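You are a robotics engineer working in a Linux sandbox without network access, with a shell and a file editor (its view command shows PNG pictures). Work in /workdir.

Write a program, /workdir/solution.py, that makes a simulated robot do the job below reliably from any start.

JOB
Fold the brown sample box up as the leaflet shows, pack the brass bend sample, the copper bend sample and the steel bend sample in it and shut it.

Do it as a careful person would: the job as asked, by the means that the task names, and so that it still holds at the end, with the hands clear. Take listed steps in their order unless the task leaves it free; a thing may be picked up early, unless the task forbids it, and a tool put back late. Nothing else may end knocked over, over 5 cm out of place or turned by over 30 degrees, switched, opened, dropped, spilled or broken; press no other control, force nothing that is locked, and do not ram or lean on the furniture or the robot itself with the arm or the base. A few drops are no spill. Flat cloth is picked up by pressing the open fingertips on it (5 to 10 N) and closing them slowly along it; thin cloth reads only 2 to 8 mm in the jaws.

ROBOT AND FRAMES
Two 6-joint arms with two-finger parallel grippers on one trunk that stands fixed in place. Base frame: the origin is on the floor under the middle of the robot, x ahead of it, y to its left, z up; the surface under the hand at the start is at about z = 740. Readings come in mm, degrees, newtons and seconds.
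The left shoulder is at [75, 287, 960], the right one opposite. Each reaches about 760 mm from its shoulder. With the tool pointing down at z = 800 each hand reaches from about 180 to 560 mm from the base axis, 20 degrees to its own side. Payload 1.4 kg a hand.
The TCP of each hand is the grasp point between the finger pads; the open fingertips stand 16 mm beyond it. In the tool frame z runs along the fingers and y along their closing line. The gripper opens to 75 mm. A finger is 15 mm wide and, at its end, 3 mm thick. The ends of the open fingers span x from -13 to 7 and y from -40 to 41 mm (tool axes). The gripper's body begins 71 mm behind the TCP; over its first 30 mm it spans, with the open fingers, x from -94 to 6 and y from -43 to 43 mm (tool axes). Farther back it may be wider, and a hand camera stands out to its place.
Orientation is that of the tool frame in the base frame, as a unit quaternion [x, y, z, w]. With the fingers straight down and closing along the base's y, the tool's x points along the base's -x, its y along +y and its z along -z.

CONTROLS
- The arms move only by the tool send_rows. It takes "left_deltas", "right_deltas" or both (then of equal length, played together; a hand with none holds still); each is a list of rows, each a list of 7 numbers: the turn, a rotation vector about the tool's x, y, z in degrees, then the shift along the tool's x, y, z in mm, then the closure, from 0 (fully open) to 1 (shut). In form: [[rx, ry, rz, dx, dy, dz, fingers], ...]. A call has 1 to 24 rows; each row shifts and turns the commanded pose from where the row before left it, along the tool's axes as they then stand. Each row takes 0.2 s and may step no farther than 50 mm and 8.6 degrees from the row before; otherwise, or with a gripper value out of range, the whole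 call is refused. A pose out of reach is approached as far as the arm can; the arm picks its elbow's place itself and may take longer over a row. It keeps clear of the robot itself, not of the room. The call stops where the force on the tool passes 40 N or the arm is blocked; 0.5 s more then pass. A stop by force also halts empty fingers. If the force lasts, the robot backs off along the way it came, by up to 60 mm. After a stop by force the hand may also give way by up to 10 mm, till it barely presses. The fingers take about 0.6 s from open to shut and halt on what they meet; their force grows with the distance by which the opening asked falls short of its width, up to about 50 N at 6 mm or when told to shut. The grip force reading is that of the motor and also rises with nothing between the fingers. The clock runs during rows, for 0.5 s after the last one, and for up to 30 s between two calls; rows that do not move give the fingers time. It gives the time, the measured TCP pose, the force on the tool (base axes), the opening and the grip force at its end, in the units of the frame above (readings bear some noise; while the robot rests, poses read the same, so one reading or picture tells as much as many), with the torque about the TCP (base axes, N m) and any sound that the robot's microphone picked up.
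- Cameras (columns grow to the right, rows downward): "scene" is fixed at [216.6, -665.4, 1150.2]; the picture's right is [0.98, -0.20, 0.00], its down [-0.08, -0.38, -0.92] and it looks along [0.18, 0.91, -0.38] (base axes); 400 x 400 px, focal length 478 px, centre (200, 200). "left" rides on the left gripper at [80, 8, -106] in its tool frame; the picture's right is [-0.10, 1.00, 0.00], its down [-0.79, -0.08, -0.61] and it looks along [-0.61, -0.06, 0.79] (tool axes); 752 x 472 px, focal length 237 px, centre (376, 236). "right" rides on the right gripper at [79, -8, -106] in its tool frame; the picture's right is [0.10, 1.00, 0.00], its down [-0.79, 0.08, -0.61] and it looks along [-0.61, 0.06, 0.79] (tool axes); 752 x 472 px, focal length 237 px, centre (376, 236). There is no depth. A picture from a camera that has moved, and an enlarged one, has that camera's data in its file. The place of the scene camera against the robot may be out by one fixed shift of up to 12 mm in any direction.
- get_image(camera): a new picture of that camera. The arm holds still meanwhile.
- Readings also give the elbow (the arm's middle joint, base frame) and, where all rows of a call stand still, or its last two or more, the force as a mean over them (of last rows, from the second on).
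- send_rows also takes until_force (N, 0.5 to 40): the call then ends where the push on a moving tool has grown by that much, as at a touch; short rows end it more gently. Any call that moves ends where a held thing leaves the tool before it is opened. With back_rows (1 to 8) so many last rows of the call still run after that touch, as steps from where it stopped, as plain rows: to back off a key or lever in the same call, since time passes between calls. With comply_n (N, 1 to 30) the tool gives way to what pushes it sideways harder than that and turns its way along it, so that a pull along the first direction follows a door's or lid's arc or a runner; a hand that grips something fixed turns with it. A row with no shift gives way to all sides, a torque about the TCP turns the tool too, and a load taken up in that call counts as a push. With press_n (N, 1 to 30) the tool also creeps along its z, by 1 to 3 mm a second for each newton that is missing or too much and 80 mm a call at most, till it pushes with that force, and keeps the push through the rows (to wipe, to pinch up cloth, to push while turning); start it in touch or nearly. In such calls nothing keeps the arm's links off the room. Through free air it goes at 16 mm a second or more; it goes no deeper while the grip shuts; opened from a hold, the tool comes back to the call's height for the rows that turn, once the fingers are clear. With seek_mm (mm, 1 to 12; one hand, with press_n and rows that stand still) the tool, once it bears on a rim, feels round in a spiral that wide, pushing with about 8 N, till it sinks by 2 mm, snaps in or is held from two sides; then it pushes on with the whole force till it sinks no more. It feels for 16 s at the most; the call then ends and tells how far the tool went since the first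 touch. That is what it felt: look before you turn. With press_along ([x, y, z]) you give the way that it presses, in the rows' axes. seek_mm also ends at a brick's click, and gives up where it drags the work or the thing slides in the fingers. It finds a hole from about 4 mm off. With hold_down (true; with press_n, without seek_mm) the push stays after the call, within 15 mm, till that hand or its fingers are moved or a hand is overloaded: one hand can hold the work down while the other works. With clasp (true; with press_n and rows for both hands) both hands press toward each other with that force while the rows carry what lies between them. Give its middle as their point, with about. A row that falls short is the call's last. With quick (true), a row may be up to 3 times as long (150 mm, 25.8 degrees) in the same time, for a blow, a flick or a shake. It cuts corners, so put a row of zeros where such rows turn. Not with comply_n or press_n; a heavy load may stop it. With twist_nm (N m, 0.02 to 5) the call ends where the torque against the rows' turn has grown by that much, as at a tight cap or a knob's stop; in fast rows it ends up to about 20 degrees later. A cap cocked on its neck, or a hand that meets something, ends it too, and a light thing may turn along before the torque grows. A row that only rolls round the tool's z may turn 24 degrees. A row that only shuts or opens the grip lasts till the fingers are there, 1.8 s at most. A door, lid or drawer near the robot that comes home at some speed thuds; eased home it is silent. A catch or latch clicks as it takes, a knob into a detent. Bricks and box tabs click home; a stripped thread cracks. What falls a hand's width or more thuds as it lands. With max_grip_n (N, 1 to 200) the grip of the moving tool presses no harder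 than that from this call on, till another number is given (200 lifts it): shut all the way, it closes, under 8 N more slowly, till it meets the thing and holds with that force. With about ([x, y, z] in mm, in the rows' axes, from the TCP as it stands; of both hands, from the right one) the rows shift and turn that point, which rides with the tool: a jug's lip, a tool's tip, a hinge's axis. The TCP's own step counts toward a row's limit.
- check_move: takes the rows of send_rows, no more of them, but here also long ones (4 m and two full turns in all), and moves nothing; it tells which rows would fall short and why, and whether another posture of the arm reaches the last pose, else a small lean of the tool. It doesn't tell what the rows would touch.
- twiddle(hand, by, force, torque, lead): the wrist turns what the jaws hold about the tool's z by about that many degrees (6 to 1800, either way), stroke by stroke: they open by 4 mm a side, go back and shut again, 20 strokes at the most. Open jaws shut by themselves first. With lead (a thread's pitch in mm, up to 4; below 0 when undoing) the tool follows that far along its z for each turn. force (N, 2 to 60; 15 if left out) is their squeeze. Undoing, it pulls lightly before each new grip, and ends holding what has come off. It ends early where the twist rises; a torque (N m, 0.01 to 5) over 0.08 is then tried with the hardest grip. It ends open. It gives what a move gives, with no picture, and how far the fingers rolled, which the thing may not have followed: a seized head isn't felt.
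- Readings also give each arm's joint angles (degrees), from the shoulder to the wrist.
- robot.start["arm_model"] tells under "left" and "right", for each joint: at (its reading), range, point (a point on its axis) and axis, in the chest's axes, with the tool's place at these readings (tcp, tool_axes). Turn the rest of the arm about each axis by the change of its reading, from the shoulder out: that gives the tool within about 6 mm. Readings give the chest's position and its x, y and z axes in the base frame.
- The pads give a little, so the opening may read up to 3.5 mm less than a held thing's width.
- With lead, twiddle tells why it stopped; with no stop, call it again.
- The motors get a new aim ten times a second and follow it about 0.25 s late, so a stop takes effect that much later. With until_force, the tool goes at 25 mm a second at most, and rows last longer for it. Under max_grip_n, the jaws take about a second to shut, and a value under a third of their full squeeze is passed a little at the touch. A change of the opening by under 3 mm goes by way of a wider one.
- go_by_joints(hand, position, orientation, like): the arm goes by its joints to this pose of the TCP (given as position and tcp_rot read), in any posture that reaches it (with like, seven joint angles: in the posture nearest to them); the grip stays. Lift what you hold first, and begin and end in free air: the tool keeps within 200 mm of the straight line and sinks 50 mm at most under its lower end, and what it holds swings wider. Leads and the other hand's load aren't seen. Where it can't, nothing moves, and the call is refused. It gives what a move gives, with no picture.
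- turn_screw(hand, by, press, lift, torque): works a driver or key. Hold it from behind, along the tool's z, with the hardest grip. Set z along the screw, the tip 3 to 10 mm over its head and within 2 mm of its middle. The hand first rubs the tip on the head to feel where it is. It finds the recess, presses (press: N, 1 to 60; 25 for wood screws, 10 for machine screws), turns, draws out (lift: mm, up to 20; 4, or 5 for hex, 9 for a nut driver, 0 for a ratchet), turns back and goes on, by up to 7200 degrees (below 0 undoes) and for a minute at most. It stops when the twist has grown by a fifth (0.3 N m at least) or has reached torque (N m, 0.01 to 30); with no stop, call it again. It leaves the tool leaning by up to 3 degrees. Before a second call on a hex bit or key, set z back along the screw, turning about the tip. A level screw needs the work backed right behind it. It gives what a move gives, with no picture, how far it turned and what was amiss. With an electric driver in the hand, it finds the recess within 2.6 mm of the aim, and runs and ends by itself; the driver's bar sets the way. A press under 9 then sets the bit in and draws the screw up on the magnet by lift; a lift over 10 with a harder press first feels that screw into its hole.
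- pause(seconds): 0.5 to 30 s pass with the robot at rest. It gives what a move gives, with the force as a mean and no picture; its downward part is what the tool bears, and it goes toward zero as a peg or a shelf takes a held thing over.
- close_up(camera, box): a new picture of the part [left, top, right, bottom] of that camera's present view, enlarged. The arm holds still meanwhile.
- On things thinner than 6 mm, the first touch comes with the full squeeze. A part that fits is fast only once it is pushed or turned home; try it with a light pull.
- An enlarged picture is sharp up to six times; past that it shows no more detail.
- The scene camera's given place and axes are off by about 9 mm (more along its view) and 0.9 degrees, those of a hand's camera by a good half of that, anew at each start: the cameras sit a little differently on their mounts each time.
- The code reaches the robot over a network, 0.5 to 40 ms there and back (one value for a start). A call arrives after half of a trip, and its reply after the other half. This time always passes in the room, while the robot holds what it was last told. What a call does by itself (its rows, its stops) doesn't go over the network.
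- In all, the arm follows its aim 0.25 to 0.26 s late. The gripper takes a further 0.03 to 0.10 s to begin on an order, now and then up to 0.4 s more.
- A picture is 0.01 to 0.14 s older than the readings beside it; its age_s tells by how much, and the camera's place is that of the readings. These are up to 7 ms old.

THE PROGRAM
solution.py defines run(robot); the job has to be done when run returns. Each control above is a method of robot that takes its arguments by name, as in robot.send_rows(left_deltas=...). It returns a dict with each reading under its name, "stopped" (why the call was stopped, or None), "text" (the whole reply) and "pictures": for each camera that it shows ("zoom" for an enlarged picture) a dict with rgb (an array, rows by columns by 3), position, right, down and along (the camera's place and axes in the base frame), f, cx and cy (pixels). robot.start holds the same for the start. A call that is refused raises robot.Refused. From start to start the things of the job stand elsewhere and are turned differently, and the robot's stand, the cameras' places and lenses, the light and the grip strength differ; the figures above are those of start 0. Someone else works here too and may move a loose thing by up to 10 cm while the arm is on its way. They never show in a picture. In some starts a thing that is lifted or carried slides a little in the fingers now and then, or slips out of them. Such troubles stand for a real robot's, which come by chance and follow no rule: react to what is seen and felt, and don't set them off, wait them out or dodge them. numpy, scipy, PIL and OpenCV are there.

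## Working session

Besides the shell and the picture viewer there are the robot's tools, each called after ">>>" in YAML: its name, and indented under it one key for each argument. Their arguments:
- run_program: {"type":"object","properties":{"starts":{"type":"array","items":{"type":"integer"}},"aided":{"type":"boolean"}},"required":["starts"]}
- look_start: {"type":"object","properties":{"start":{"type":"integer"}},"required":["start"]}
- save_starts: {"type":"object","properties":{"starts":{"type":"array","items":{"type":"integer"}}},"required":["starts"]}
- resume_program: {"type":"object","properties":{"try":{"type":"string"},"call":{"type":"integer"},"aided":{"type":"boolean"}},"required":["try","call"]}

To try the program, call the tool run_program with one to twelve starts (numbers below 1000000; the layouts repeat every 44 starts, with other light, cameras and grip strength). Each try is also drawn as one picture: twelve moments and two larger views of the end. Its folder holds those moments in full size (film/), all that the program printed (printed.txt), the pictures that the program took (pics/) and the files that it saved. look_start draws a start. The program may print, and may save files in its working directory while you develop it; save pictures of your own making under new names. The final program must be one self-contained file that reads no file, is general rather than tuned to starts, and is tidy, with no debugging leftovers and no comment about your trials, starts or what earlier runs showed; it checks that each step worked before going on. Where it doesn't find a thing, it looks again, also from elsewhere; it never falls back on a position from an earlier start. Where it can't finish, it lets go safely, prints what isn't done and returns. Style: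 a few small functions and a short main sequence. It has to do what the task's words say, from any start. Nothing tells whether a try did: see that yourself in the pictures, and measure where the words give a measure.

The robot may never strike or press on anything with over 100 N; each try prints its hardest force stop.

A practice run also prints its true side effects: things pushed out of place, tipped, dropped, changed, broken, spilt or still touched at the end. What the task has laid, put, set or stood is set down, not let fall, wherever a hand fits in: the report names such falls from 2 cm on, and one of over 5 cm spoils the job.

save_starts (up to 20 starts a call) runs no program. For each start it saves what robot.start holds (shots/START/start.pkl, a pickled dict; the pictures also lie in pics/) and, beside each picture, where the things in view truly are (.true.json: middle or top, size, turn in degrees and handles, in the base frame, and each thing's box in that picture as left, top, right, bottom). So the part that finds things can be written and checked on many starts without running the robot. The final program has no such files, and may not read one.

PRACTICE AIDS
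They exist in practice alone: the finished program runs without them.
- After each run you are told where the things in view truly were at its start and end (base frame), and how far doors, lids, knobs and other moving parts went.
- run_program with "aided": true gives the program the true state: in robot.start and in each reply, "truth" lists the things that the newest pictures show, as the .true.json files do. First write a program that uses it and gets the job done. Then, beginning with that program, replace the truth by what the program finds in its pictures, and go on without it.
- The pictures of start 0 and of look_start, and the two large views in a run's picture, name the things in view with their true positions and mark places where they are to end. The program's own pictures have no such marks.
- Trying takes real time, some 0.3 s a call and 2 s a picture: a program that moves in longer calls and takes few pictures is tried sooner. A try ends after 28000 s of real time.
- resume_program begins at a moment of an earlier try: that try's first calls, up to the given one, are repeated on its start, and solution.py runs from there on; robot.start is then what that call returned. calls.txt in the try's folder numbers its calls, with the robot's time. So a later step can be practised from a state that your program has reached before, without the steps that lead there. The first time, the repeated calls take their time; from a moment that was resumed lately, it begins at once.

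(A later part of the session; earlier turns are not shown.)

```bash
cd /workdir; cat src/g_fold.py src/h_lid.py
```

```text
# ---------------------------------------------------------------- folding

# flap: its width, and the tool's yaw for bending it
FLAPS = {'near side': (51.4, -90), 'far side': (51.4, -90), 'near wing': (43.4, -90), 'far wing': (43.4, -90),
         'tuck': (41.6, 0), 'inner wall': (48.5, 0)}


def flap(name):
    """A flap's width, the tool's yaw, a point of the crease, the way out, and which finger is the inner one."""
    width, yaw = FLAPS[name]
    _, hinge, outward, _ = PANELS[name]
    return width, yaw, vec(*hinge, 0), vec(*outward, 0), -np.sign(np.dot(outward, (-sin(yaw), cos(yaw))))


def look_at_flap(rig, arm, name, limits):
    _, yaw, hinge, outward, _ = flap(name)
    arm.point, arm.opening = TIP, 75
    rig.loosen(4, 2)
    view = hinge + (48 - 20 * outward[0]) * outward + 20 * vec(cos(yaw), sin(yaw), 0) + (0, 0, 85)
    look(rig, arm, arm.leaned(rig.tool(view, yaw)), {name: limits})


def curl(rig, arm, name, most):
    """Bends a flap further with one hand.

    The inner fingertip stands on the card inside the crease, the outer finger closes on the flap's edge,
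    and the hand rolls about the inner tip. The crease keeps about half of the bend.
    """
    width, yaw, hinge, outward, inner = flap(name)
    start = max(rig.angle(name), 0)
    edge = width * cos(start) + 1.5 * sin(start)
    inset = min((71.5 if start < 10 else 68) - edge, 54)

    def step(roll, gap, squeeze=0):
        point = vec(0, inner * (gap / 2 + 2.5), 16)
        return rig.tool(hinge - outward * inset + (0, 0, CARD), yaw, inner * roll, 0, point), dict(point=point, opening=min(gap - squeeze, 75))

    level, steepest = -2.3 if start < 6 else -1.0, 32 if name == 'inner wall' else 26
    goal, changes = step(level, 75)
    vars(arm).update(changes)
    rig.fly(arm, raised(goal, 75))
    rig.land(arm, goal, (0, 0, -22))
    rig.press(arm, outward * (2.5 * outward[0] - 1.5) + (0, 0, -22), rows=2, hold=0)
    note('pinch', rig, arm, name, 'land')
    touch = inset + edge - 2.5
    rig.play({arm: [step(level, gap, 6) for gap in np.linspace(75, touch, 4)[1:]]}, max_grip_n=13)
    note('pinch', rig, arm, name, 'shut')
    way = []
    for roll in np.linspace(level, steepest, 7)[1:]:
        rise = min(width * sin(start) + inset * sin(roll), width)
        way.append((roll, math.sqrt(width ** 2 - rise ** 2) + inset * cos(roll) - 1))
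    rig.play({arm: [step(*place, 7) for place in way]}, max_grip_n=12)
    note('pinch', rig, arm, name, '')
    if rise > 0.7 * width:
        rig.play({arm: [step(steepest, gap, 4) for gap in np.linspace(arm.gap, inset * cos(steepest), 6)[1:]]})
        note('pinch', rig, arm, name, '')
    way = [(steepest, arm.gap)]
    if start > 42 and most > 120:
        radius = inset * sin(steepest) + 1.5
        for angle in np.linspace(90 + steepest, most, 9)[1:]:
            across, up = inset + radius * cos(angle) + 1.5 * sin(angle), radius * sin(angle) - 1.5 * cos(angle) - 1.5
            way.append((math.degrees(math.atan2(up, across)), math.hypot(across, up) - 2.5))
        for part in (way[1:5], way[5:]):
            rig.play({arm: [step(*place, 2) for place in part]}, 1, max_grip_n=15)
            note('pinch', rig, arm, name, '')
    back = way[::-2] + [(steepest, gap) for gap in np.linspace(way[0][1], 75, 4)[1:]]
    rig.play({arm: [step(*place, -6) for place in back]})
    rig.lift(arm, 65)
    look_at_flap(rig, arm, name, (0, start + 10, 100))
    note('pinch', rig, arm, name, 'end')


def bend(rig, name, enough, most, bounds):
    """Curls a flap with the left hand until it stays bent far enough."""
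    width, _, hinge, outward, _ = flap(name)
    for passes in range(8):
        if arrange(rig, bounds, hinge + (width + 9) * outward) or passes == 0:
            park(rig, rig.right)
            look_at_flap(rig, rig.left, name, (0, rig.angle(name), 100))
        if rig.angle(name) >= enough:
            return
        curl(rig, rig.left, name, most)
    raise Trouble(f'the {name} does not stay bent')


def raise_sides(rig):
    bend(rig, 'inner wall', 10, 0, FOR_SIDES)
    for name in ('far side', 'near side'):
        bend(rig, name, 62, 145, FOR_SIDES)


def fold_ear(rig, arm, name, most):
    """Leads an ear round its upright crease with the shut fingertips, which touch it near its free end only."""
    k, (_, (u, v), _, _) = NAMES.index(name), PANELS[name]
    arm.opening, arm.point = 0, TIP

    def step(angle, force):
        angles = rig.state[ANGLES]
        angles[k] = angle
        T = folded(angles)[k]
        goal = rig.tool(at(T, (np.sign(u) * 109, v + np.sign(v) * 47, -6)), *((-90, 0, -30) if v > 0 else (85 - rig.state[PLACE[2]], 0, -40)))
        return goal, dict(push=rig.box[:3, :3] @ T[:3, 2] * force)

    start = min(rig.angle(name), 40) - 25
    goal = step(start, 0)[0]
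    rig.fly(arm, raised(goal, 55), max_grip_n=20)
    rig.go(arm, goal, mm=12)
    rig.play({arm: [step(angle, 2) for angle in np.linspace(start, most, 21)[1:]]}, 1)
    rep(rig, arm, 'ear')
    rig.play({arm: [step(angle, 0) for angle in np.linspace(most, 45, 9)[1:]]})
    rig.lift(arm, 55)
    rig.expect(name, 0.5 * most, 5)


def fold_front_ears(rig):
    """Folds each front ear in with the right hand while the left one holds its side upright."""
    arrange(rig, FOR_FRONT)
    clear_way(rig, rig.state[None, PLACE])
    for side in ('far side', 'near side'):
        ear = side.replace('side', 'front ear')
        park(rig, rig.right)
        look_at_flap(rig, rig.left, side, (40, 70, 95))
        straddle(rig, rig.left, side)
        stand(rig, side)
        for _ in range(3):
            look_at_front(rig, {ear: (0, rig.angle(ear), 100)})
            if rig.angle(ear) > 55:
                break
            fold_ear(rig, rig.right, ear, 155)
        else:
            raise Trouble(f'the {ear} does not stay in')
        regrip(rig, rig.left, 52)
        rig.expect(side, 73, 5)
        if side == 'far side':
            park(rig, rig.right)
            rig.lift(rig.left, 75)


def on_arc(centre, radius, angle, force, dip=0):
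    """Where a fingertip stands behind a panel that swings up toward the lid, and how it pushes."""
    way = vec(0, sin(angle), cos(angle))
    return vec(0, centre[0] - radius * cos(angle), centre[1] + radius * sin(angle)) - 1.5 * way, force * vec(0, sin(angle + dip), cos(angle + dip))


def scoop_front(rig, arm):
    """Slips a fingertip under the slightly raised front edge and bends the front wall half up."""
    arm.opening, arm.point = 75, vec(0, -37.5, 16)

    def step(place, force, roll=-55):
        return rig.tool(place, 0, roll, 0, arm.point), dict(push=rig.box[:3, :3] @ force)

    goal = step((0, -205, 2), np.zeros(3))[0]
    rig.fly(arm, raised(goal, 70))
    height = 3.2 + rig.feel(arm, goal)
    rep(rig, arm, 'felt')
    rig.go(arm, step((0, -203, height), np.zeros(3))[0], mm=3, hold=2)
    rig.settle(arm, 0.7, 3)
    rep(rig, arm, 'front')
    rig.play({arm: [step((0, v, height), np.zeros(3), -55) for v in np.linspace(-203, -184, 6)[1:]]}, 1)
    rep(rig, arm, 'under')
    for part in np.split(np.linspace(0, 72, 13)[1:], 2):
        rig.play({arm: [step(*on_arc((-84.2, height + 1.5), 99 - angle / 8, angle, min(2.5, angle / 5)), -55 + angle / 4) for angle in part]})
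        rep(rig, arm, 'up')
    rig.play({arm: [step(*on_arc((-84.2, 3), 90 + max(0, 50 - angle), angle, 0), -55 + angle / 4) for angle in np.linspace(72, 15, 8)[1:]]})
    rig.lift(arm, 70)


def straddle(rig, arm, name):
    """Holds the base down with the inner fingertip while the outer finger waits outside a side."""
    _, yaw, _, outward, inner = flap(name)
    arm.opening, arm.point = 52, vec(6, inner * 27.2, 16)
    goal = rig.tool(70 * outward + (0, 62, CARD), yaw, 2 * inner, -30, arm.point)
    rig.fly(arm, raised(goal, 75), hold=1)
    rig.land(arm, goal, (0, 0, -15))


def regrip(rig, arm, opening, hold=0, **options):
    """Changes the opening while the inner fingertip stays where it is."""
    path = []
    for gap in np.linspace(arm.opening, opening, 8)[1:]:
        point = vec(6, np.sign(arm.point[1]) * (gap / 2 + 1.2), 16)
        path.append((pose(arm.goal[:3, :3], at(arm.goal, arm.point - point)), dict(point=point, opening=gap)))
    rig.play({arm: path}, hold, **options)


def stand(rig, side):
    regrip(rig, rig.left, 6, 3, max_grip_n=10)
    rig.expect(side, 88, 2)
    rep(rig, rig.left, 'stood')


def front_step(rig, place, force, roll, gap):
    point = vec(0, gap / 2 + 1.2, 16)
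    return rig.tool(place - vec(25, 0, 0), 0, roll, -20, point), dict(point=point, opening=gap, push=rig.box[:3, :3] @ force)


def raise_front(rig, arm):
    """Pushes the front wall up against the ears and leads the inner wall over them until it is nearly level."""
    start = max(rig.angle('front wall') - 4, 4)
    goal, changes = front_step(rig, *on_arc((-84.2, 1.5), 122, start, 0), -43, 0)
    vars(arm).update(changes)
    rig.fly(arm, raised(goal, 60), max_grip_n=30)
    rig.go(arm, goal, mm=12)
    under = [front_step(rig, *on_arc((-84.2, 1.5), radius, start, 0), -43, 0) for radius in (110, 98, 88, 88)]
    up = [front_step(rig, *on_arc((-84.2, 1.5), 87, start + (88 - start) * t, min(2.5, 12 * t), 35), -43, min(54, 100 * t))
          for t in np.linspace(0, 1, 13)[1:]]
    rig.play({arm: under + up})
    rep(rig, arm, 'up')


def level_front(rig, arm):
    for part in np.split(np.linspace(0, 1, 13)[1:], 3):
        rig.play({arm: [front_step(rig, *on_arc((-84.2, 52.4), 38, 100 + 72 * t, min(6.5, 2.5 + 16 * t), 15), -43, 54) for t in part]})
        rep(rig, arm, 'over')


def lock_front(rig, arm):
    """Pinches the inner wall down against the front wall until its tabs snap into their slots."""
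    path = []
    for angle in np.linspace(172, 270, 13)[1:]:
        place, force = on_arc((-77.3, 52.4), 31, angle, 8)
        _, across, up = place - (0, -86, 22)
        path.append(front_step(rig, place, force * (0, 0, 1), -math.degrees(math.atan2(up, across)), math.hypot(across, up) - 1.2))
    rig.play({arm: path}, max_grip_n=30)
    rep(rig, arm, 'down')
    arm.opening = 0
    rig.play({arm: [arm.goal] * 3}, max_grip_n=200)
    rep(rig, arm, 'shut')
    clicks = rig.clicks
    for _ in range(3):
        if arm.gap > 12:
            rock(rig, arm, -16)
            rock(rig, arm, 16)
        if arm.gap < 12:
            rock(rig, arm, 13)
            rock(rig, arm, -13)
            if rig.clicks > clicks:
                return


def rock(rig, arm, roll):
    rig.go(arm, arm.goal @ pose(rot(x=roll), TIP - rot(x=roll) @ TIP), degrees=4, hold=1)
    rep(rig, arm, 'rock')


def roll_front(rig):
    """Raises the front wall and rolls the inner wall over the ears, while the left hand stands up the sides."""
    left, right = rig.left, rig.right
    for _ in range(3):
        look_at_front(rig, {'front wall': (0, rig.angle('front wall'), 60)})
        if rig.angle('front wall') > 17:
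            break
        scoop_front(rig, right)
        rig.expect('front wall', 30, 8)
    else:
        raise Trouble('the front wall does not come up')
    ckpt(rig, 'scooped')
    raise_front(rig, right)
    stand(rig, 'near side')
    level_front(rig, right)
    regrip(rig, left, 52)
    rig.lift(left, 75)
    straddle(rig, left, 'far side')
    stand(rig, 'far side')
    lock_front(rig, right)
    let_go(rig, right)
    park(rig, right)
    regrip(rig, left, 52)
    rig.lift(left, 75)
    for name, angle in (('near front ear', 90), ('far front ear', 90), ('front wall', 90), ('wall top', 85), ('inner wall', 95)):
        rig.expect(name, angle, 1.5)
    rig.loosen(8, 4)
    left.opening, left.point = 75, TIP
    look(rig, left, rig.tool((0, 60, 110), -90, 0, 10), {side: (60, 89, 92) for side in ('near side', 'far side')})
    rep(rig, left, 'rolled %.0f %.0f' % (rig.angle('near side'), rig.angle('far side')))


def fold_back_ears(rig):
    left = rig.left
    arrange(rig, FOR_PACKING)
    park(rig, left)
    look_at_front(rig)
    grip_front(rig)
    rig.press(rig.right, (0, 0, -6))
    for ear in ('near back ear', 'far back ear'):
        for _ in range(3):
            left.opening = 75
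            rig.loosen(3, 2)
            look(rig, left, rig.tool((0, 200, 110), -90, 0, -15), {ear: (0, rig.angle(ear), 100)})
            if rig.angle(ear) > 70:
                break
            fold_ear(rig, left, ear, 185)
        else:
            raise Trouble(f'the {ear} does not stay in')
    let_go(rig, rig.right)


def pack_samples(rig):
    arrange(rig, FOR_PACKING)
    park(rig, rig.left)
    for name in SAMPLES:
        look_at_front(rig)
        pack(rig, name)


# ---------------------------------------------------------------- shutting

def crease_lid(rig):
    """Bends the wings square, and the tuck less far, so that it will press on the front wall and hold the lid shut."""
    for name, enough, most in (('far wing', 85, 182), ('near wing', 85, 182), ('tuck', 45, 110)):
        bend(rig, name, enough, most, FOR_FLAPS)


def lift_lid(rig, arm):
    """Lifts the lid by its tuck, so that it stays far enough off the table to get a finger under it."""
    tuck = rig.angle('tuck')

    def step(angle):
        angles, lid = np.zeros(len(NAMES)), min(angle, 9)
        angles[[NAMES.index(name) for name in ('back wall', 'lid', 'tuck')]] = angle, lid, tuck - angle / 4
        return rig.tool(at(folded(angles)[-1], (0, 293.4 + 20, 1.5)), 0, 90 - tuck - 0.75 * angle - lid, -10)

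    arm.opening, arm.point = 35, TIP
    back = pose(np.eye(3), (0, 0, -45))
    rig.fly(arm, raised(step(0) @ back, 30))
    rig.play({arm: [step(0) @ back] + between(step(0) @ back, step(0), mm=12)}, 1)
    set_opening(rig, arm, 0, max_grip_n=20)
    rig.play({arm: [step(angle) for angle in np.linspace(0, 60, 16)[1:]]}, 1)
    rep(rig, arm, 'lifted')
    rig.play({arm: [step(angle) for angle in np.linspace(60, 20, 9)[1:]]})
    rep(rig, arm, 'lowered')
    set_opening(rig, arm, 40)
    rig.go(arm, arm.goal @ back, mm=15)
    rep(rig, arm, 'free')


LID_CREASE = vec(0, 84.2, 52.4)


def turned(angle):
    """The way a panel points that has swung up from the lid's side by an angle."""
    return vec(0, cos(angle), sin(angle))


def lid_step(rig, angle, reach=80, gap=0, push=None):
    """A fingertip behind the lid, which has turned by an angle in all; opened, the other one stands by the crease."""
    centre, radius = (vec(0, 84.2, 1.5), reach + 51) if angle < 90 else (LID_CREASE, reach)
    point = vec(0, -gap / 2 - 1.2, 16)
    goal = rig.tool(centre + radius * turned(angle) - 2 * turned(angle + 90), 0, np.interp(angle, [40, 90, 145, 190], [52, 35, 35, -10]), -15, point)
    if push is None:
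        return goal, dict(point=point, opening=gap, push=rig.box[:3, :3] @ turned(angle + 90) * min(1, angle / 60) * 230 / radius)
    force, lever = push
    return goal, dict(point=point + (0, reach - lever, 0), opening=gap, push=rig.box[:3, :3] @ force)


def tuck_step(rig, v, z, force=0, roll=-22):
    """The shut fingers before the tuck, their upright face toward its edge."""
    return rig.tool((0, v, z), 0, roll, -10), dict(push=rig.box[:3, :3] @ vec(0, force, 0))


def shut_lid(rig, arm, helper):
    helper.opening, helper.point = 0, TIP
    goal = rig.tool((0, -80, 55), 0, -45, -10)
    rig.fly(helper, raised(goal, 30))
    rig.land(helper, goal, (0, 3, -13))
    arm.opening, arm.point = 0, TIP
    start, tuck = rig.angle('back wall') - 8, rig.angle('tuck')
    rig.fly(arm, raised(lid_step(rig, start, 215)[0], 70))
    rig.go(arm, lid_step(rig, start, 215)[0], mm=15)
    rig.play({arm: [lid_step(rig, start, reach) for reach in (195, 175, 155, 138)]
              + [lid_step(rig, angle, np.interp(angle, [50, 90], [138, 80])) for angle in np.linspace(start, 90, 13)[1:]]})
    rep(rig, arm, 'up')
    rig.play({arm: [lid_step(rig, angle, 80, np.interp(angle, [100, 140], [0, 69])) for angle in np.linspace(90, 150, 15)[1:]]}, 1)
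    rep(rig, arm, 'over'); peek(rig)
    rig.play({arm: [lid_step(rig, 150, 80, 69, (t * vec(0, -1.5, -9.5), 20 / t)) for t in np.linspace(0.3, 1, 5)]}, 1)
    rep(rig, arm, 'palm')
    guide_tuck(rig, arm, helper)


def guide_tuck(rig, arm, helper):
    rig.lift(helper, 8)
    rig.go(helper, tuck_step(rig, -120, 72, roll=-45)[0])
    rig.go(helper, tuck_step(rig, -108, 82)[0], hold=1)
    rep(rig, helper, 'before'); peek(rig)
    way = [(150 + 3 * t, -108 + 35 * t, 82 - 12 * t, min(5.5, max(0, 9 * t - 2))) for t in np.linspace(0, 1, 11)[1:]]
    way += [(153 + 15 * t, -73, max(61, 70 - 20 * t), 5.5 - 1.5 * t) for t in np.linspace(0, 1, 11)[1:]]
    for part in np.split(np.array(way), 4):
        rig.play({arm: [lid_step(rig, angle, 80, 69, ((0, -1 - 0.5 * force, -10), 20 + 3.5 * force)) for angle, _, _, force in part],
                  helper: [tuck_step(rig, *row[1:]) for row in part]}, 1)
        rep(rig, arm, 'down'); rep(rig, helper); peek(rig)
    rig.play({arm: [lid_step(rig, 168 + 13 * t, 80, 69, ((0, 4 * t - 4, -10 - 5 * t), 40 + 20 * t)) for t in np.linspace(0, 1, 9)[1:]],
              helper: [tuck_step(rig, -73 - 25 * t, 61 + 6 * t, max(0, 4 - 16 * t)) for t in np.linspace(0, 1, 9)[1:]]}, 1)
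    rep(rig, arm, 'pressed'); peek(rig); rig.picture(helper)
    rig.lift(arm, 60)
    rep(rig, arm, 'free')


def shut_box(rig):
    left, right = rig.left, rig.right
    arrange(rig, FOR_LID)
    park(rig, left)
    look_at_front(rig)
    grip_front(rig)
    rig.press(right, (0, 0, -6))
    rig.loosen(3, 2)
    look(rig, left, rig.tool((-30, 250, 110)))
    lift_lid(rig, left)
    left.opening = 75
    look(rig, left, rig.tool((-60, 230, 200), 0, 0, 10), {'back wall': (10, 20, 45)})
    let_go(rig, right)
    look_at_front(rig)
    ckpt(rig, 'lifted')
    shut_lid(rig, left, right)
    park(rig, left)
    park(rig, right)
```

```bash
cd /workdir; grep -n "^def " dev/src_067/e_steps.py
```

```text
5:def look(rig, arm, goal=None, ranges=None):
24:def park(rig, arm):
29:def find_box(rig):
44:def calibrate(rig, arm):
51:def drag(rig, arm, target):
70:def flap(name):
77:def look_at_flap(rig, arm, name, limits):
85:def pinch(rig, arm, name):
117:def curl(rig, arm, name, most):
167:def hold(rig, arm, place):
175:def release(rig, arm):
180:def sweep(rig, arm, holder, name):
221:def fold_ear(rig, arm, name, most):
249:def on_arc(centre, radius, angle, force, dip=0):
255:def scoop_front(rig, arm):
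278:def straddle(rig, arm, name):
287:def regrip(rig, arm, opening, hold=0, **options):
296:def front_step(rig, place, force, roll, gap):
301:def raise_front(rig, arm):
315:def level_front(rig, arm):
321:def lock_front(rig, arm):
340:def rock(rig, arm, roll):
345:def set_opening(rig, arm, opening, **options):
350:def grip_front(rig, arm):
361:def let_go(rig, arm, height=60):
367:def move_tray(rig, arm, target):
374:def lift_lid(rig, arm):
400:def turned(angle):
405:def lid_step(rig, angle, reach=80, gap=0, push=None):
416:def tuck_step(rig, v, z, force=0, roll=-22):
421:def shut_lid(rig, arm, helper):
441:def guide_tuck(rig, arm, helper):
```

```bash
cd /workdir; sed -n 60,222p dev/src_067/e_steps.py; cat dev/ed.py dev/sc dev/y2.py dev/mock2.py dev/pm.py
```

```text
    rig.loosen(20, 8)
    rig.lift(arm, 30)
    look(rig, arm, arm.leaned(rig.tool((-10, 60, 110), -60)))


# flap: its width, and the tool's yaw for bending it
FLAPS = {'near side': (51.4, -90), 'far side': (51.4, -90), 'near wing': (43.4, -90), 'far wing': (43.4, -90),
         'tuck': (41.6, 0), 'inner wall': (48.5, 0)}


def flap(name):
    """A flap's width, the tool's yaw, a point of the crease, the way out, and which finger is the inner one."""
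    width, yaw = FLAPS[name]
    _, hinge, outward, _ = PANELS[name]
    return width, yaw, vec(*hinge, 0), vec(*outward, 0), -np.sign(np.dot(outward, (-sin(yaw), cos(yaw))))


def look_at_flap(rig, arm, name, limits):
    _, yaw, hinge, outward, _ = flap(name)
    arm.point, arm.opening = TIP, 75
    rig.loosen(4, 2)
    view = hinge + (48 - 20 * outward[0]) * outward + 20 * vec(cos(yaw), sin(yaw), 0) + (0, 0, 85)
    look(rig, arm, rig.tool(view, yaw), {name: limits})


def pinch(rig, arm, name):
    """Gives a flat flap its first bend with one hand.

    The inner fingertip stands on the card inside the crease, the outer finger closes on the flap's edge,
    and the hand rolls about the inner tip. The crease keeps a part of the bend.
    """
    width, yaw, hinge, outward, inner = flap(name)
    start = max(rig.angle(name), 0)
    anchor = hinge - outward * (71.5 - width * cos(start) - 1.5 * sin(start)) + (0, 0, CARD)

    def step(roll, gap, opening):
        point = vec(0, inner * (gap / 2 + 2.5), 16)
        return rig.tool(anchor, yaw, inner * roll, 0, point), dict(point=point, opening=opening)

    roll, most = -2.3 if start < 6 else -1.0, 32 if name == 'inner wall' else 24
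    goal, changes = step(roll, 75, 75)
    vars(arm).update(changes)
    rig.go(arm, raised(goal, 75))
    rig.land(arm, goal, (0, 0, -22))
    rig.press(arm, outward * (2 * outward[0] - 2) + (0, 0, -22), rows=2, hold=0)
    note('pinch', rig, arm, name, 'land')
    rig.play({arm: [step(roll, 72, 63), step(roll, 69, 63)]}, 1, max_grip_n=13)
    note('pinch', rig, arm, name, 'shut')
    gap = arm.gap
    rig.play({arm: [step(r, gap - 2, gap - 6 - 4 * (k // 2)) for k, r in enumerate(np.linspace(roll, most, 7)[1:])]}, max_grip_n=12)
    note('pinch', rig, arm, name, '')
    rig.play({arm: [step(most * t, min(arm.gap + 2 * (1 - t) * (75 - arm.gap), 75), 75) for t in np.linspace(1, 0, 7)[1:]]})
    rig.lift(arm, 20 + width * sin(start + 20))
    look_at_flap(rig, arm, name, (0, start, start + 30))
    note('pinch', rig, arm, name, 'end')


def curl(rig, arm, name, most):
    """Bends a flap further with one hand.

    The inner fingertip stands on the card inside the crease, the outer finger closes on the flap's edge,
    and the hand rolls about the inner tip. The crease keeps about half of the bend.
    """
    width, yaw, hinge, outward, inner = flap(name)
    start = max(rig.angle(name), 0)
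    edge = width * cos(start) + 1.5 * sin(start)
    inset = min((71.5 if start < 10 else 68) - edge, 54)

    def step(roll, gap, squeeze=0):
        point = vec(0, inner * (gap / 2 + 2.5), 16)
        return rig.tool(hinge - outward * inset + (0, 0, CARD), yaw, inner * roll, 0, point), dict(point=point, opening=min(gap - squeeze, 75))

    level, steepest = -2.3 if start < 6 else -1.0, 26
    goal, changes = step(level, 75)
    vars(arm).update(changes)
    rig.go(arm, raised(goal, 75))
    rig.land(arm, goal, (0, 0, -22))
    rig.press(arm, outward * (2.5 * outward[0] - 1.5) + (0, 0, -22), rows=2, hold=0)
    note('pinch', rig, arm, name, 'land')
    touch = inset + edge - 2.5
    rig.play({arm: [step(level, gap, 6) for gap in np.linspace(75, touch, 4)[1:]]}, max_grip_n=13)
    note('pinch', rig, arm, name, 'shut')
    way = []
    for roll in np.linspace(level, steepest, 7)[1:]:
        rise = min(width * sin(start) + inset * sin(roll), width)
        way.append((roll, math.sqrt(width ** 2 - rise ** 2) + inset * cos(roll) - 1))
    rig.play({arm: [step(*place, 7) for place in way]}, max_grip_n=12)
    note('pinch', rig, arm, name, '')
    if rise > 0.7 * width:
        rig.play({arm: [step(steepest, gap, 4) for gap in np.linspace(arm.gap, inset * cos(steepest), 6)[1:]]})
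        note('pinch', rig, arm, name, '')
    way = [(steepest, arm.gap)]
    if start > 42 and most > 120:
        radius = inset * sin(steepest) + 1.5
        for angle in np.linspace(90 + steepest, most, 9)[1:]:
            across, up = inset + radius * cos(angle) + 1.5 * sin(angle), radius * sin(angle) - 1.5 * cos(angle) - 1.5
            way.append((math.degrees(math.atan2(up, across)), math.hypot(across, up) - 2.5))
        for part in (way[1:5], way[5:]):
            rig.play({arm: [step(*place, 2) for place in part]}, 1, max_grip_n=15)
            note('pinch', rig, arm, name, '')
    back = way[::-2] + [(steepest, gap) for gap in np.linspace(way[0][1], 75, 4)[1:]]
    rig.play({arm: [step(*place, -6) for place in back]})
    rig.lift(arm, 65)
    look_at_flap(rig, arm, name, (0, start + 10, 100))
    note('pinch', rig, arm, name, 'end')


def hold(rig, arm, place):
    """Presses the card down with the shut fingers, leaning away from the other hand."""
    arm.opening, arm.point = 0, TIP
    goal = rig.tool((*place, CARD), 0, 30 if arm is rig.left else -30, -5)
    rig.go(arm, raised(goal, 85), max_grip_n=20)
    rig.land(arm, goal, (0, 0, -16))


def release(rig, arm):
    rig.lift(arm, 85)
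    arm.opening = 75


def sweep(rig, arm, holder, name):
    """Folds a flap that has its first bend far over, with the flat face of the outer finger."""
    width, yaw, hinge, outward, inner = flap(name)
    start = rig.angle(name)
    arm.opening, arm.point = 75, vec(0, -inner * 37.5, 16)

    def step(angle, share=1.0, away=0.0):
        if angle < 90:
            out = width * cos(angle) + 1.5 * sin(angle)
            up = max(1, 1.5 + width * sin(angle) - np.interp(angle, [12, 40, 90], [11, 16, 11]))
            force = -outward * np.interp(angle, [40, 70, 90], [8.5, 6, 5.6]) + (0, 0, np.interp(angle, [12, 25, 35], [0, 1.2, 0]))
        else:
            out, up = (width - 10.4) * cos(angle) + 1.5 * sin(angle), 1.5 + (width - 10.4) * sin(angle) - 1.5 * cos(angle)
            force = 5.6 * (-outward * sin(angle) + (0, 0, cos(angle)))
        place = hinge + outward * (out + away) + (0, 0, up) + (0, 25 if 'side' in name else 7 * abs(outward[0]), 0)
        return rig.tool(place, yaw, -3 * inner, -15 * abs(outward[0]), arm.point), dict(push=rig.box[:3, :3] @ force * share)

    goal = step(start, away=9)[0]
    rig.go(arm, raised(goal, 70))
    rig.go(arm, raised(goal, 12), mm=15, hold=1)
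    rig.go(arm, goal, mm=4, hold=1)
    rig.settle(arm, 1.5)
    touch = [step(start, share, 9 * max(1 - 2 * share, 0)) for share in np.linspace(0, 1, 7)[1:]]
    rig.play({arm: touch, holder: rig.ramp(holder, [holder.goal] * 6, (5.5 + 1.5 * outward[0]) * outward + (0, 0, -16))})
    rig.play({arm: [step(angle) for angle in np.linspace(start, 65, 11)[1:]]}, 1)
    rep(rig, arm, 'half')
    rig.loosen(10, 4)
    look(rig, arm, ranges={name: (0, 65, 95)})
    print('  seen', rig.angle(name), rig.state[PLACE])
    reached = rig.angle(name)
    if reached > 40:
        most = 145 if 'side' in name else 182
        over = [step(angle) for angle in np.linspace(reached, most, 15)[1:]]
        rig.play({arm: over, holder: rig.ramp(holder, [holder.goal] * 14, (3.5 + 1.5 * outward[0]) * outward + (0, 0, -16))}, 1)
        reached = most
    rep(rig, arm, 'over')
    back = [step(angle, max(0, 1 - (reached - angle) / 45), 0.08 * (reached - angle)) for angle in np.linspace(reached, 0.4 * reached, 11)[1:]]
    rig.play({arm: back, holder: rig.ramp(holder, [holder.goal] * 10, (0, 0, -16))})
    rig.lift(arm, 55)


def fold_ear(rig, arm, name, most):
    """Leads an ear round its upright crease with the shut fingertips, which touch it near its free end only."""
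import re
def edit(p,*pairs):
    p='/workdir/'+p; s=open(p).read()
    for a,b in zip(pairs[::2],pairs[1::2]):
        assert a in s,(p,a[:60]); s=s.replace(a,b)
    open(p,'w').write(s)
def swap(p,a,b,new):
    p='/workdir/'+p; s=open(p).read(); i=s.index(a); j=s.index(b,i) if b else len(s); open(p,'w').write(s[:i]+new+s[j:])
cd /workdir; python3 dev/mock2.py 13 /workdir/dev/scan.py "$1" 2>&1 | cut -c1-230
def run(robot): guarded(begin(robot), steps(0, 3))
import sys,pickle,json,numpy as np,os
os.chdir('/tmp')
G={}; exec(open('/workdir/solution.py').read(),G); globals().update({k:v for k,v in G.items() if not k.startswith('__')})
s=sys.argv[1]; st=pickle.load(open(f'/workdir/shots/{s}/start.pkl','rb'))
SPH=np.load('/workdir/dev/spheres.npy'); WORST={}
def watch(m):
    import traceback
    fn='>'.join([f.name for f in traceback.extract_stack() if f.name not in('<module>','run','guarded','job','call','send','play','fly','go','slide','feel','_drag','_rake','_find_sample','send_rows','watch','land','press','lift')])
    a=at(m.T['left'],SPH[:,:3]); b=at(m.T['right'],SPH[:,:3]*(1,-1,1))
    vals={'arms':(np.linalg.norm(a[:,None]-b,axis=2)-SPH[:,3][:,None]-SPH[:,3]).min()}
    for h,sg in(('left',1),('right',-1)):
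        c=at(m.T[h],(80,8*sg,-106)); t=at(m.T[h],[(0,y*(m.r[h+'_finger_gap']/2+3),16) for y in(1,-1)])
        vals['body '+h]=min(max(c[0]-197,c[2]-872),max(t[:,0].min()-175,t[:,2].min()-855))
        q=np.array(m.r[h+'_joint angles'])[JOINTS]; lim=np.degrees(m.ch[h].limits); g=np.minimum(q-lim[:,0],lim[:,1]-q); g[2]=min(g[2],167-q[2]); vals['J%d '%(g.argmin()+1)+h]=g.min()*3
    for k,v in vals.items():
        if v<20: WORST[fn+' '+k]=min(WORST.get(fn+' '+k,99),round(v/(3 if k[0]=='J' else 1)))
class M:
    Refused=Exception
    def __init__(s): s.start=st; s.r={k:(v if k!='text' else '') for k,v in st.items() if k in('stopped','clock','text') or k.startswith(('left_','right_'))}; s.ch={h:Chain(st['arm_model'][h],vec(0,0,960)) for h in('left','right')}; s.T={h:pose(Rotation.from_quat(st[h+'_tcp_rot']).as_matrix(),st[h+'_position']) for h in s.ch}
    def check_move(s,**k): return dict(text='ok')
    def send_rows(s,**k):
        for n in range(max(len(v) for a,v in k.items() if 'deltas' in a)):
          watch(s)
          for h in s.ch:
            for row in k.get(h+'_deltas',[])[n:n+1]:
                s.T[h]=s.T[h]@pose(rotv(np.radians(row[:3])),row[3:6]); a=np.array(s.r[h+'_joint angles'],float)
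                q,e=s.ch[h].inverse(s.T[h],np.radians(a[JOINTS])); a[JOINTS]=np.degrees(q); s.r[h+'_joint angles']=a
                s.r[h+'_position']=s.T[h][:3,3]; s.r[h+'_tcp_rot']=Rotation.from_matrix(s.T[h][:3,:3]).as_quat(); s.r[h+'_finger_gap']=75*(1-row[6]); s.r[h+'_gripper_force']=5
        s.r['clock']+=.5+.2*max(len(v) for n,v in k.items() if 'deltas' in n); return dict(s.r)
    def pause(s,seconds): return dict(s.r)
def look(rig,arm,goal=None,ranges=None):
    if goal is not None: rig.fly(arm,goal,hold=2)
    for n,(a,m,b) in (ranges or {}).items(): rig.expect(n,max(m,15) if n=="back wall" else m if ' ear' in n or n=='front wall' or m<3 or m==89 else min(m*1.4+5,55 if n=="tuck" else 73 if 'side' in n else 92),1)
    return 1
_grip=G['grip_front']
def grip_front(rig):
    try: _grip(rig)
    except Trouble as e:
        if 'not in' not in str(e): raise
G['grip_front']=grip_front
G['look']=look
TR={}
import glob
for f in glob.glob(f'/workdir/shots/{s}/pics/*.true.json'): TR.update({t['name']:t for t in json.load(open(f))['things']})
POS={n:np.r_[TR[n+' bend sample']['centre'][:2],TR[n+' bend sample']['yaw']] for n in SAMPLES}; SEEN={}
def sight(rig,arm,goal):
    arm.opening,arm.point=75,TIP; rig.go(arm,goal,hold=2); P=Picture(st['pictures'][arm.name]); return P,arm.view(rig.state[arm.slots],arm.chain.inverse(axes_pose(np.eye(3),0*TIP) if 0 else pose(Rotation.from_quat(st[arm.name+'_tcp_rot']).as_matrix(),st[arm.name+'_position']),np.radians(np.array(st[arm.name+'_joint angles'])[JOINTS]))[0])
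G['sight']=sight
G['spot_sample']=lambda n,S,near=None: POS[n] if near is None else near
G['sample_pose']=lambda n,P,V,g: np.r_[g[:2],POS[n][2]] if np.allclose(g[:2],POS[n][:2]) else np.r_[g[:2],60]
_take=G['take']
def take(rig,n,g): _take(rig,n,g); m.r['right_finger_gap']=rig.right.gap=30; return True
_put=G['put']
def put(rig,g,h): _put(rig,g,h); return True
G['take'],G['put']=take,put
def _ti(t,rig,S): t.top=np.minimum(GRID[...,1]+{'10':105,'17':-0+200,'18':250}.get(s,330),GRID[...,0]-{'18':335}.get(s,200)); t.free={'17':495,'11':540}.get(s,650)-GRID[...,0]
Table.__init__=_ti; G['ckpt']=lambda *a:None; G['note2']=lambda *a:None
for n in('fit_fingertips','peek'): G[n]=lambda *a,**k:None
Rig.picture=Rig.settle=lambda *a,**k:None
G['rep']=G['note']=lambda *a,**k:None
_begin=G['begin']
def begin(robot,*a):
    rig=_begin(robot,*a)
    for h in(rig.left,rig.right):
        m.T[h.name]=h.ordered.copy(); q=np.zeros(7); q[JOINTS]=np.degrees(h.q); m.r[h.name+'_joint angles']=q; m.ch[h.name]=h.chain
        m.r[h.name+'_position']=h.reading[:3,3]; m.r[h.name+'_tcp_rot']=Rotation.from_matrix(h.reading[:3,:3]).as_quat(); m.r[h.name+'_finger_gap']=h.gap
    return rig
G['begin']=begin
m=M()
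if len(sys.argv)>2: exec(open(sys.argv[2]).read())
else: run(m); print('time',m.r['clock']); [print(k,v) for k,v in WORST.items()]
# usage: pm.py RUN [indices] [cols] [overlay]  -> /tmp/m.png
import sys,glob,pickle
for f in sorted(glob.glob('/workdir/src/[a-d]_*.py')): exec(open(f).read())
sys.path.insert(0,'/workdir/dev'); from mont import mont
def load(tag):
    d=sorted(glob.glob('/workdir/runs/'+('' if tag=='-' else tag)+'*'))[-1]
    D=pickle.load(open(d+'/log.pkl','rb')); return D['start'],D['log']
def pic(e):
    p=dict(e['pic']); p['rgb']=cv2.imdecode(p['rgb'],1); return p
def restore(start,e):
    class Rb: pass
    Rb.start=start; rig=Rig(Rb); rig.state[:]=e['state']
    if 'cov' in e: rig.cov=e['cov'].astype(float)
    for h in(rig.left,rig.right): h.take(e['r'])
    return rig
def overlay(rig,eye,P,im,k=2):
    im=cv2.resize(im,None,fx=k,fy=k,interpolation=cv2.INTER_CUBIC)
    poses=seen_from(eye,rig.state)@folded(rig.state[ANGLES])
    for T,pn in zip(poses,PANELS.values()):
        X=at(T,np.c_[np.array(pn[3],float),np.full(len(pn[3]),1.5)])
        if (X[:,2]>10).all(): cv2.polylines(im,[np.round((P.pixels(X)+.5)*k*8).astype(np.int32)],True,(255,0,255),1,cv2.LINE_AA,3)
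    return im
if __name__=='__main__':
    start,L=load(sys.argv[1]); I=[i for i,e in enumerate(L) if 'pic' in e]; a=sys.argv[2:]
    N=list(range(len(I)))
    if a and a[0]: N=[N[i] for i in eval('np.r_['+a[0]+']') if -len(N)<=i<len(N)]
    cols=int(a[1]) if len(a)>1 else 3; ims=[]
    for n in N:
        e=L[I[n]]; p=pic(e); im=p['rgb']
        if len(a)>2 and e['opt']['camera']!='scene':
            nx=dict(e); nx['state']=L[min(I[n]+1,len(L)-1)]['state']; rig=restore(start,nx); im=overlay(rig,getattr(rig,e['opt']['camera']),Picture(p),im)
        ims.append(im)
    mont(ims,cols=cols,w=1500//cols,labels=['%d %s %.0f'%(n,L[I[n]]['opt']['camera'],L[I[n]]['r']['clock']) for n in N])
```

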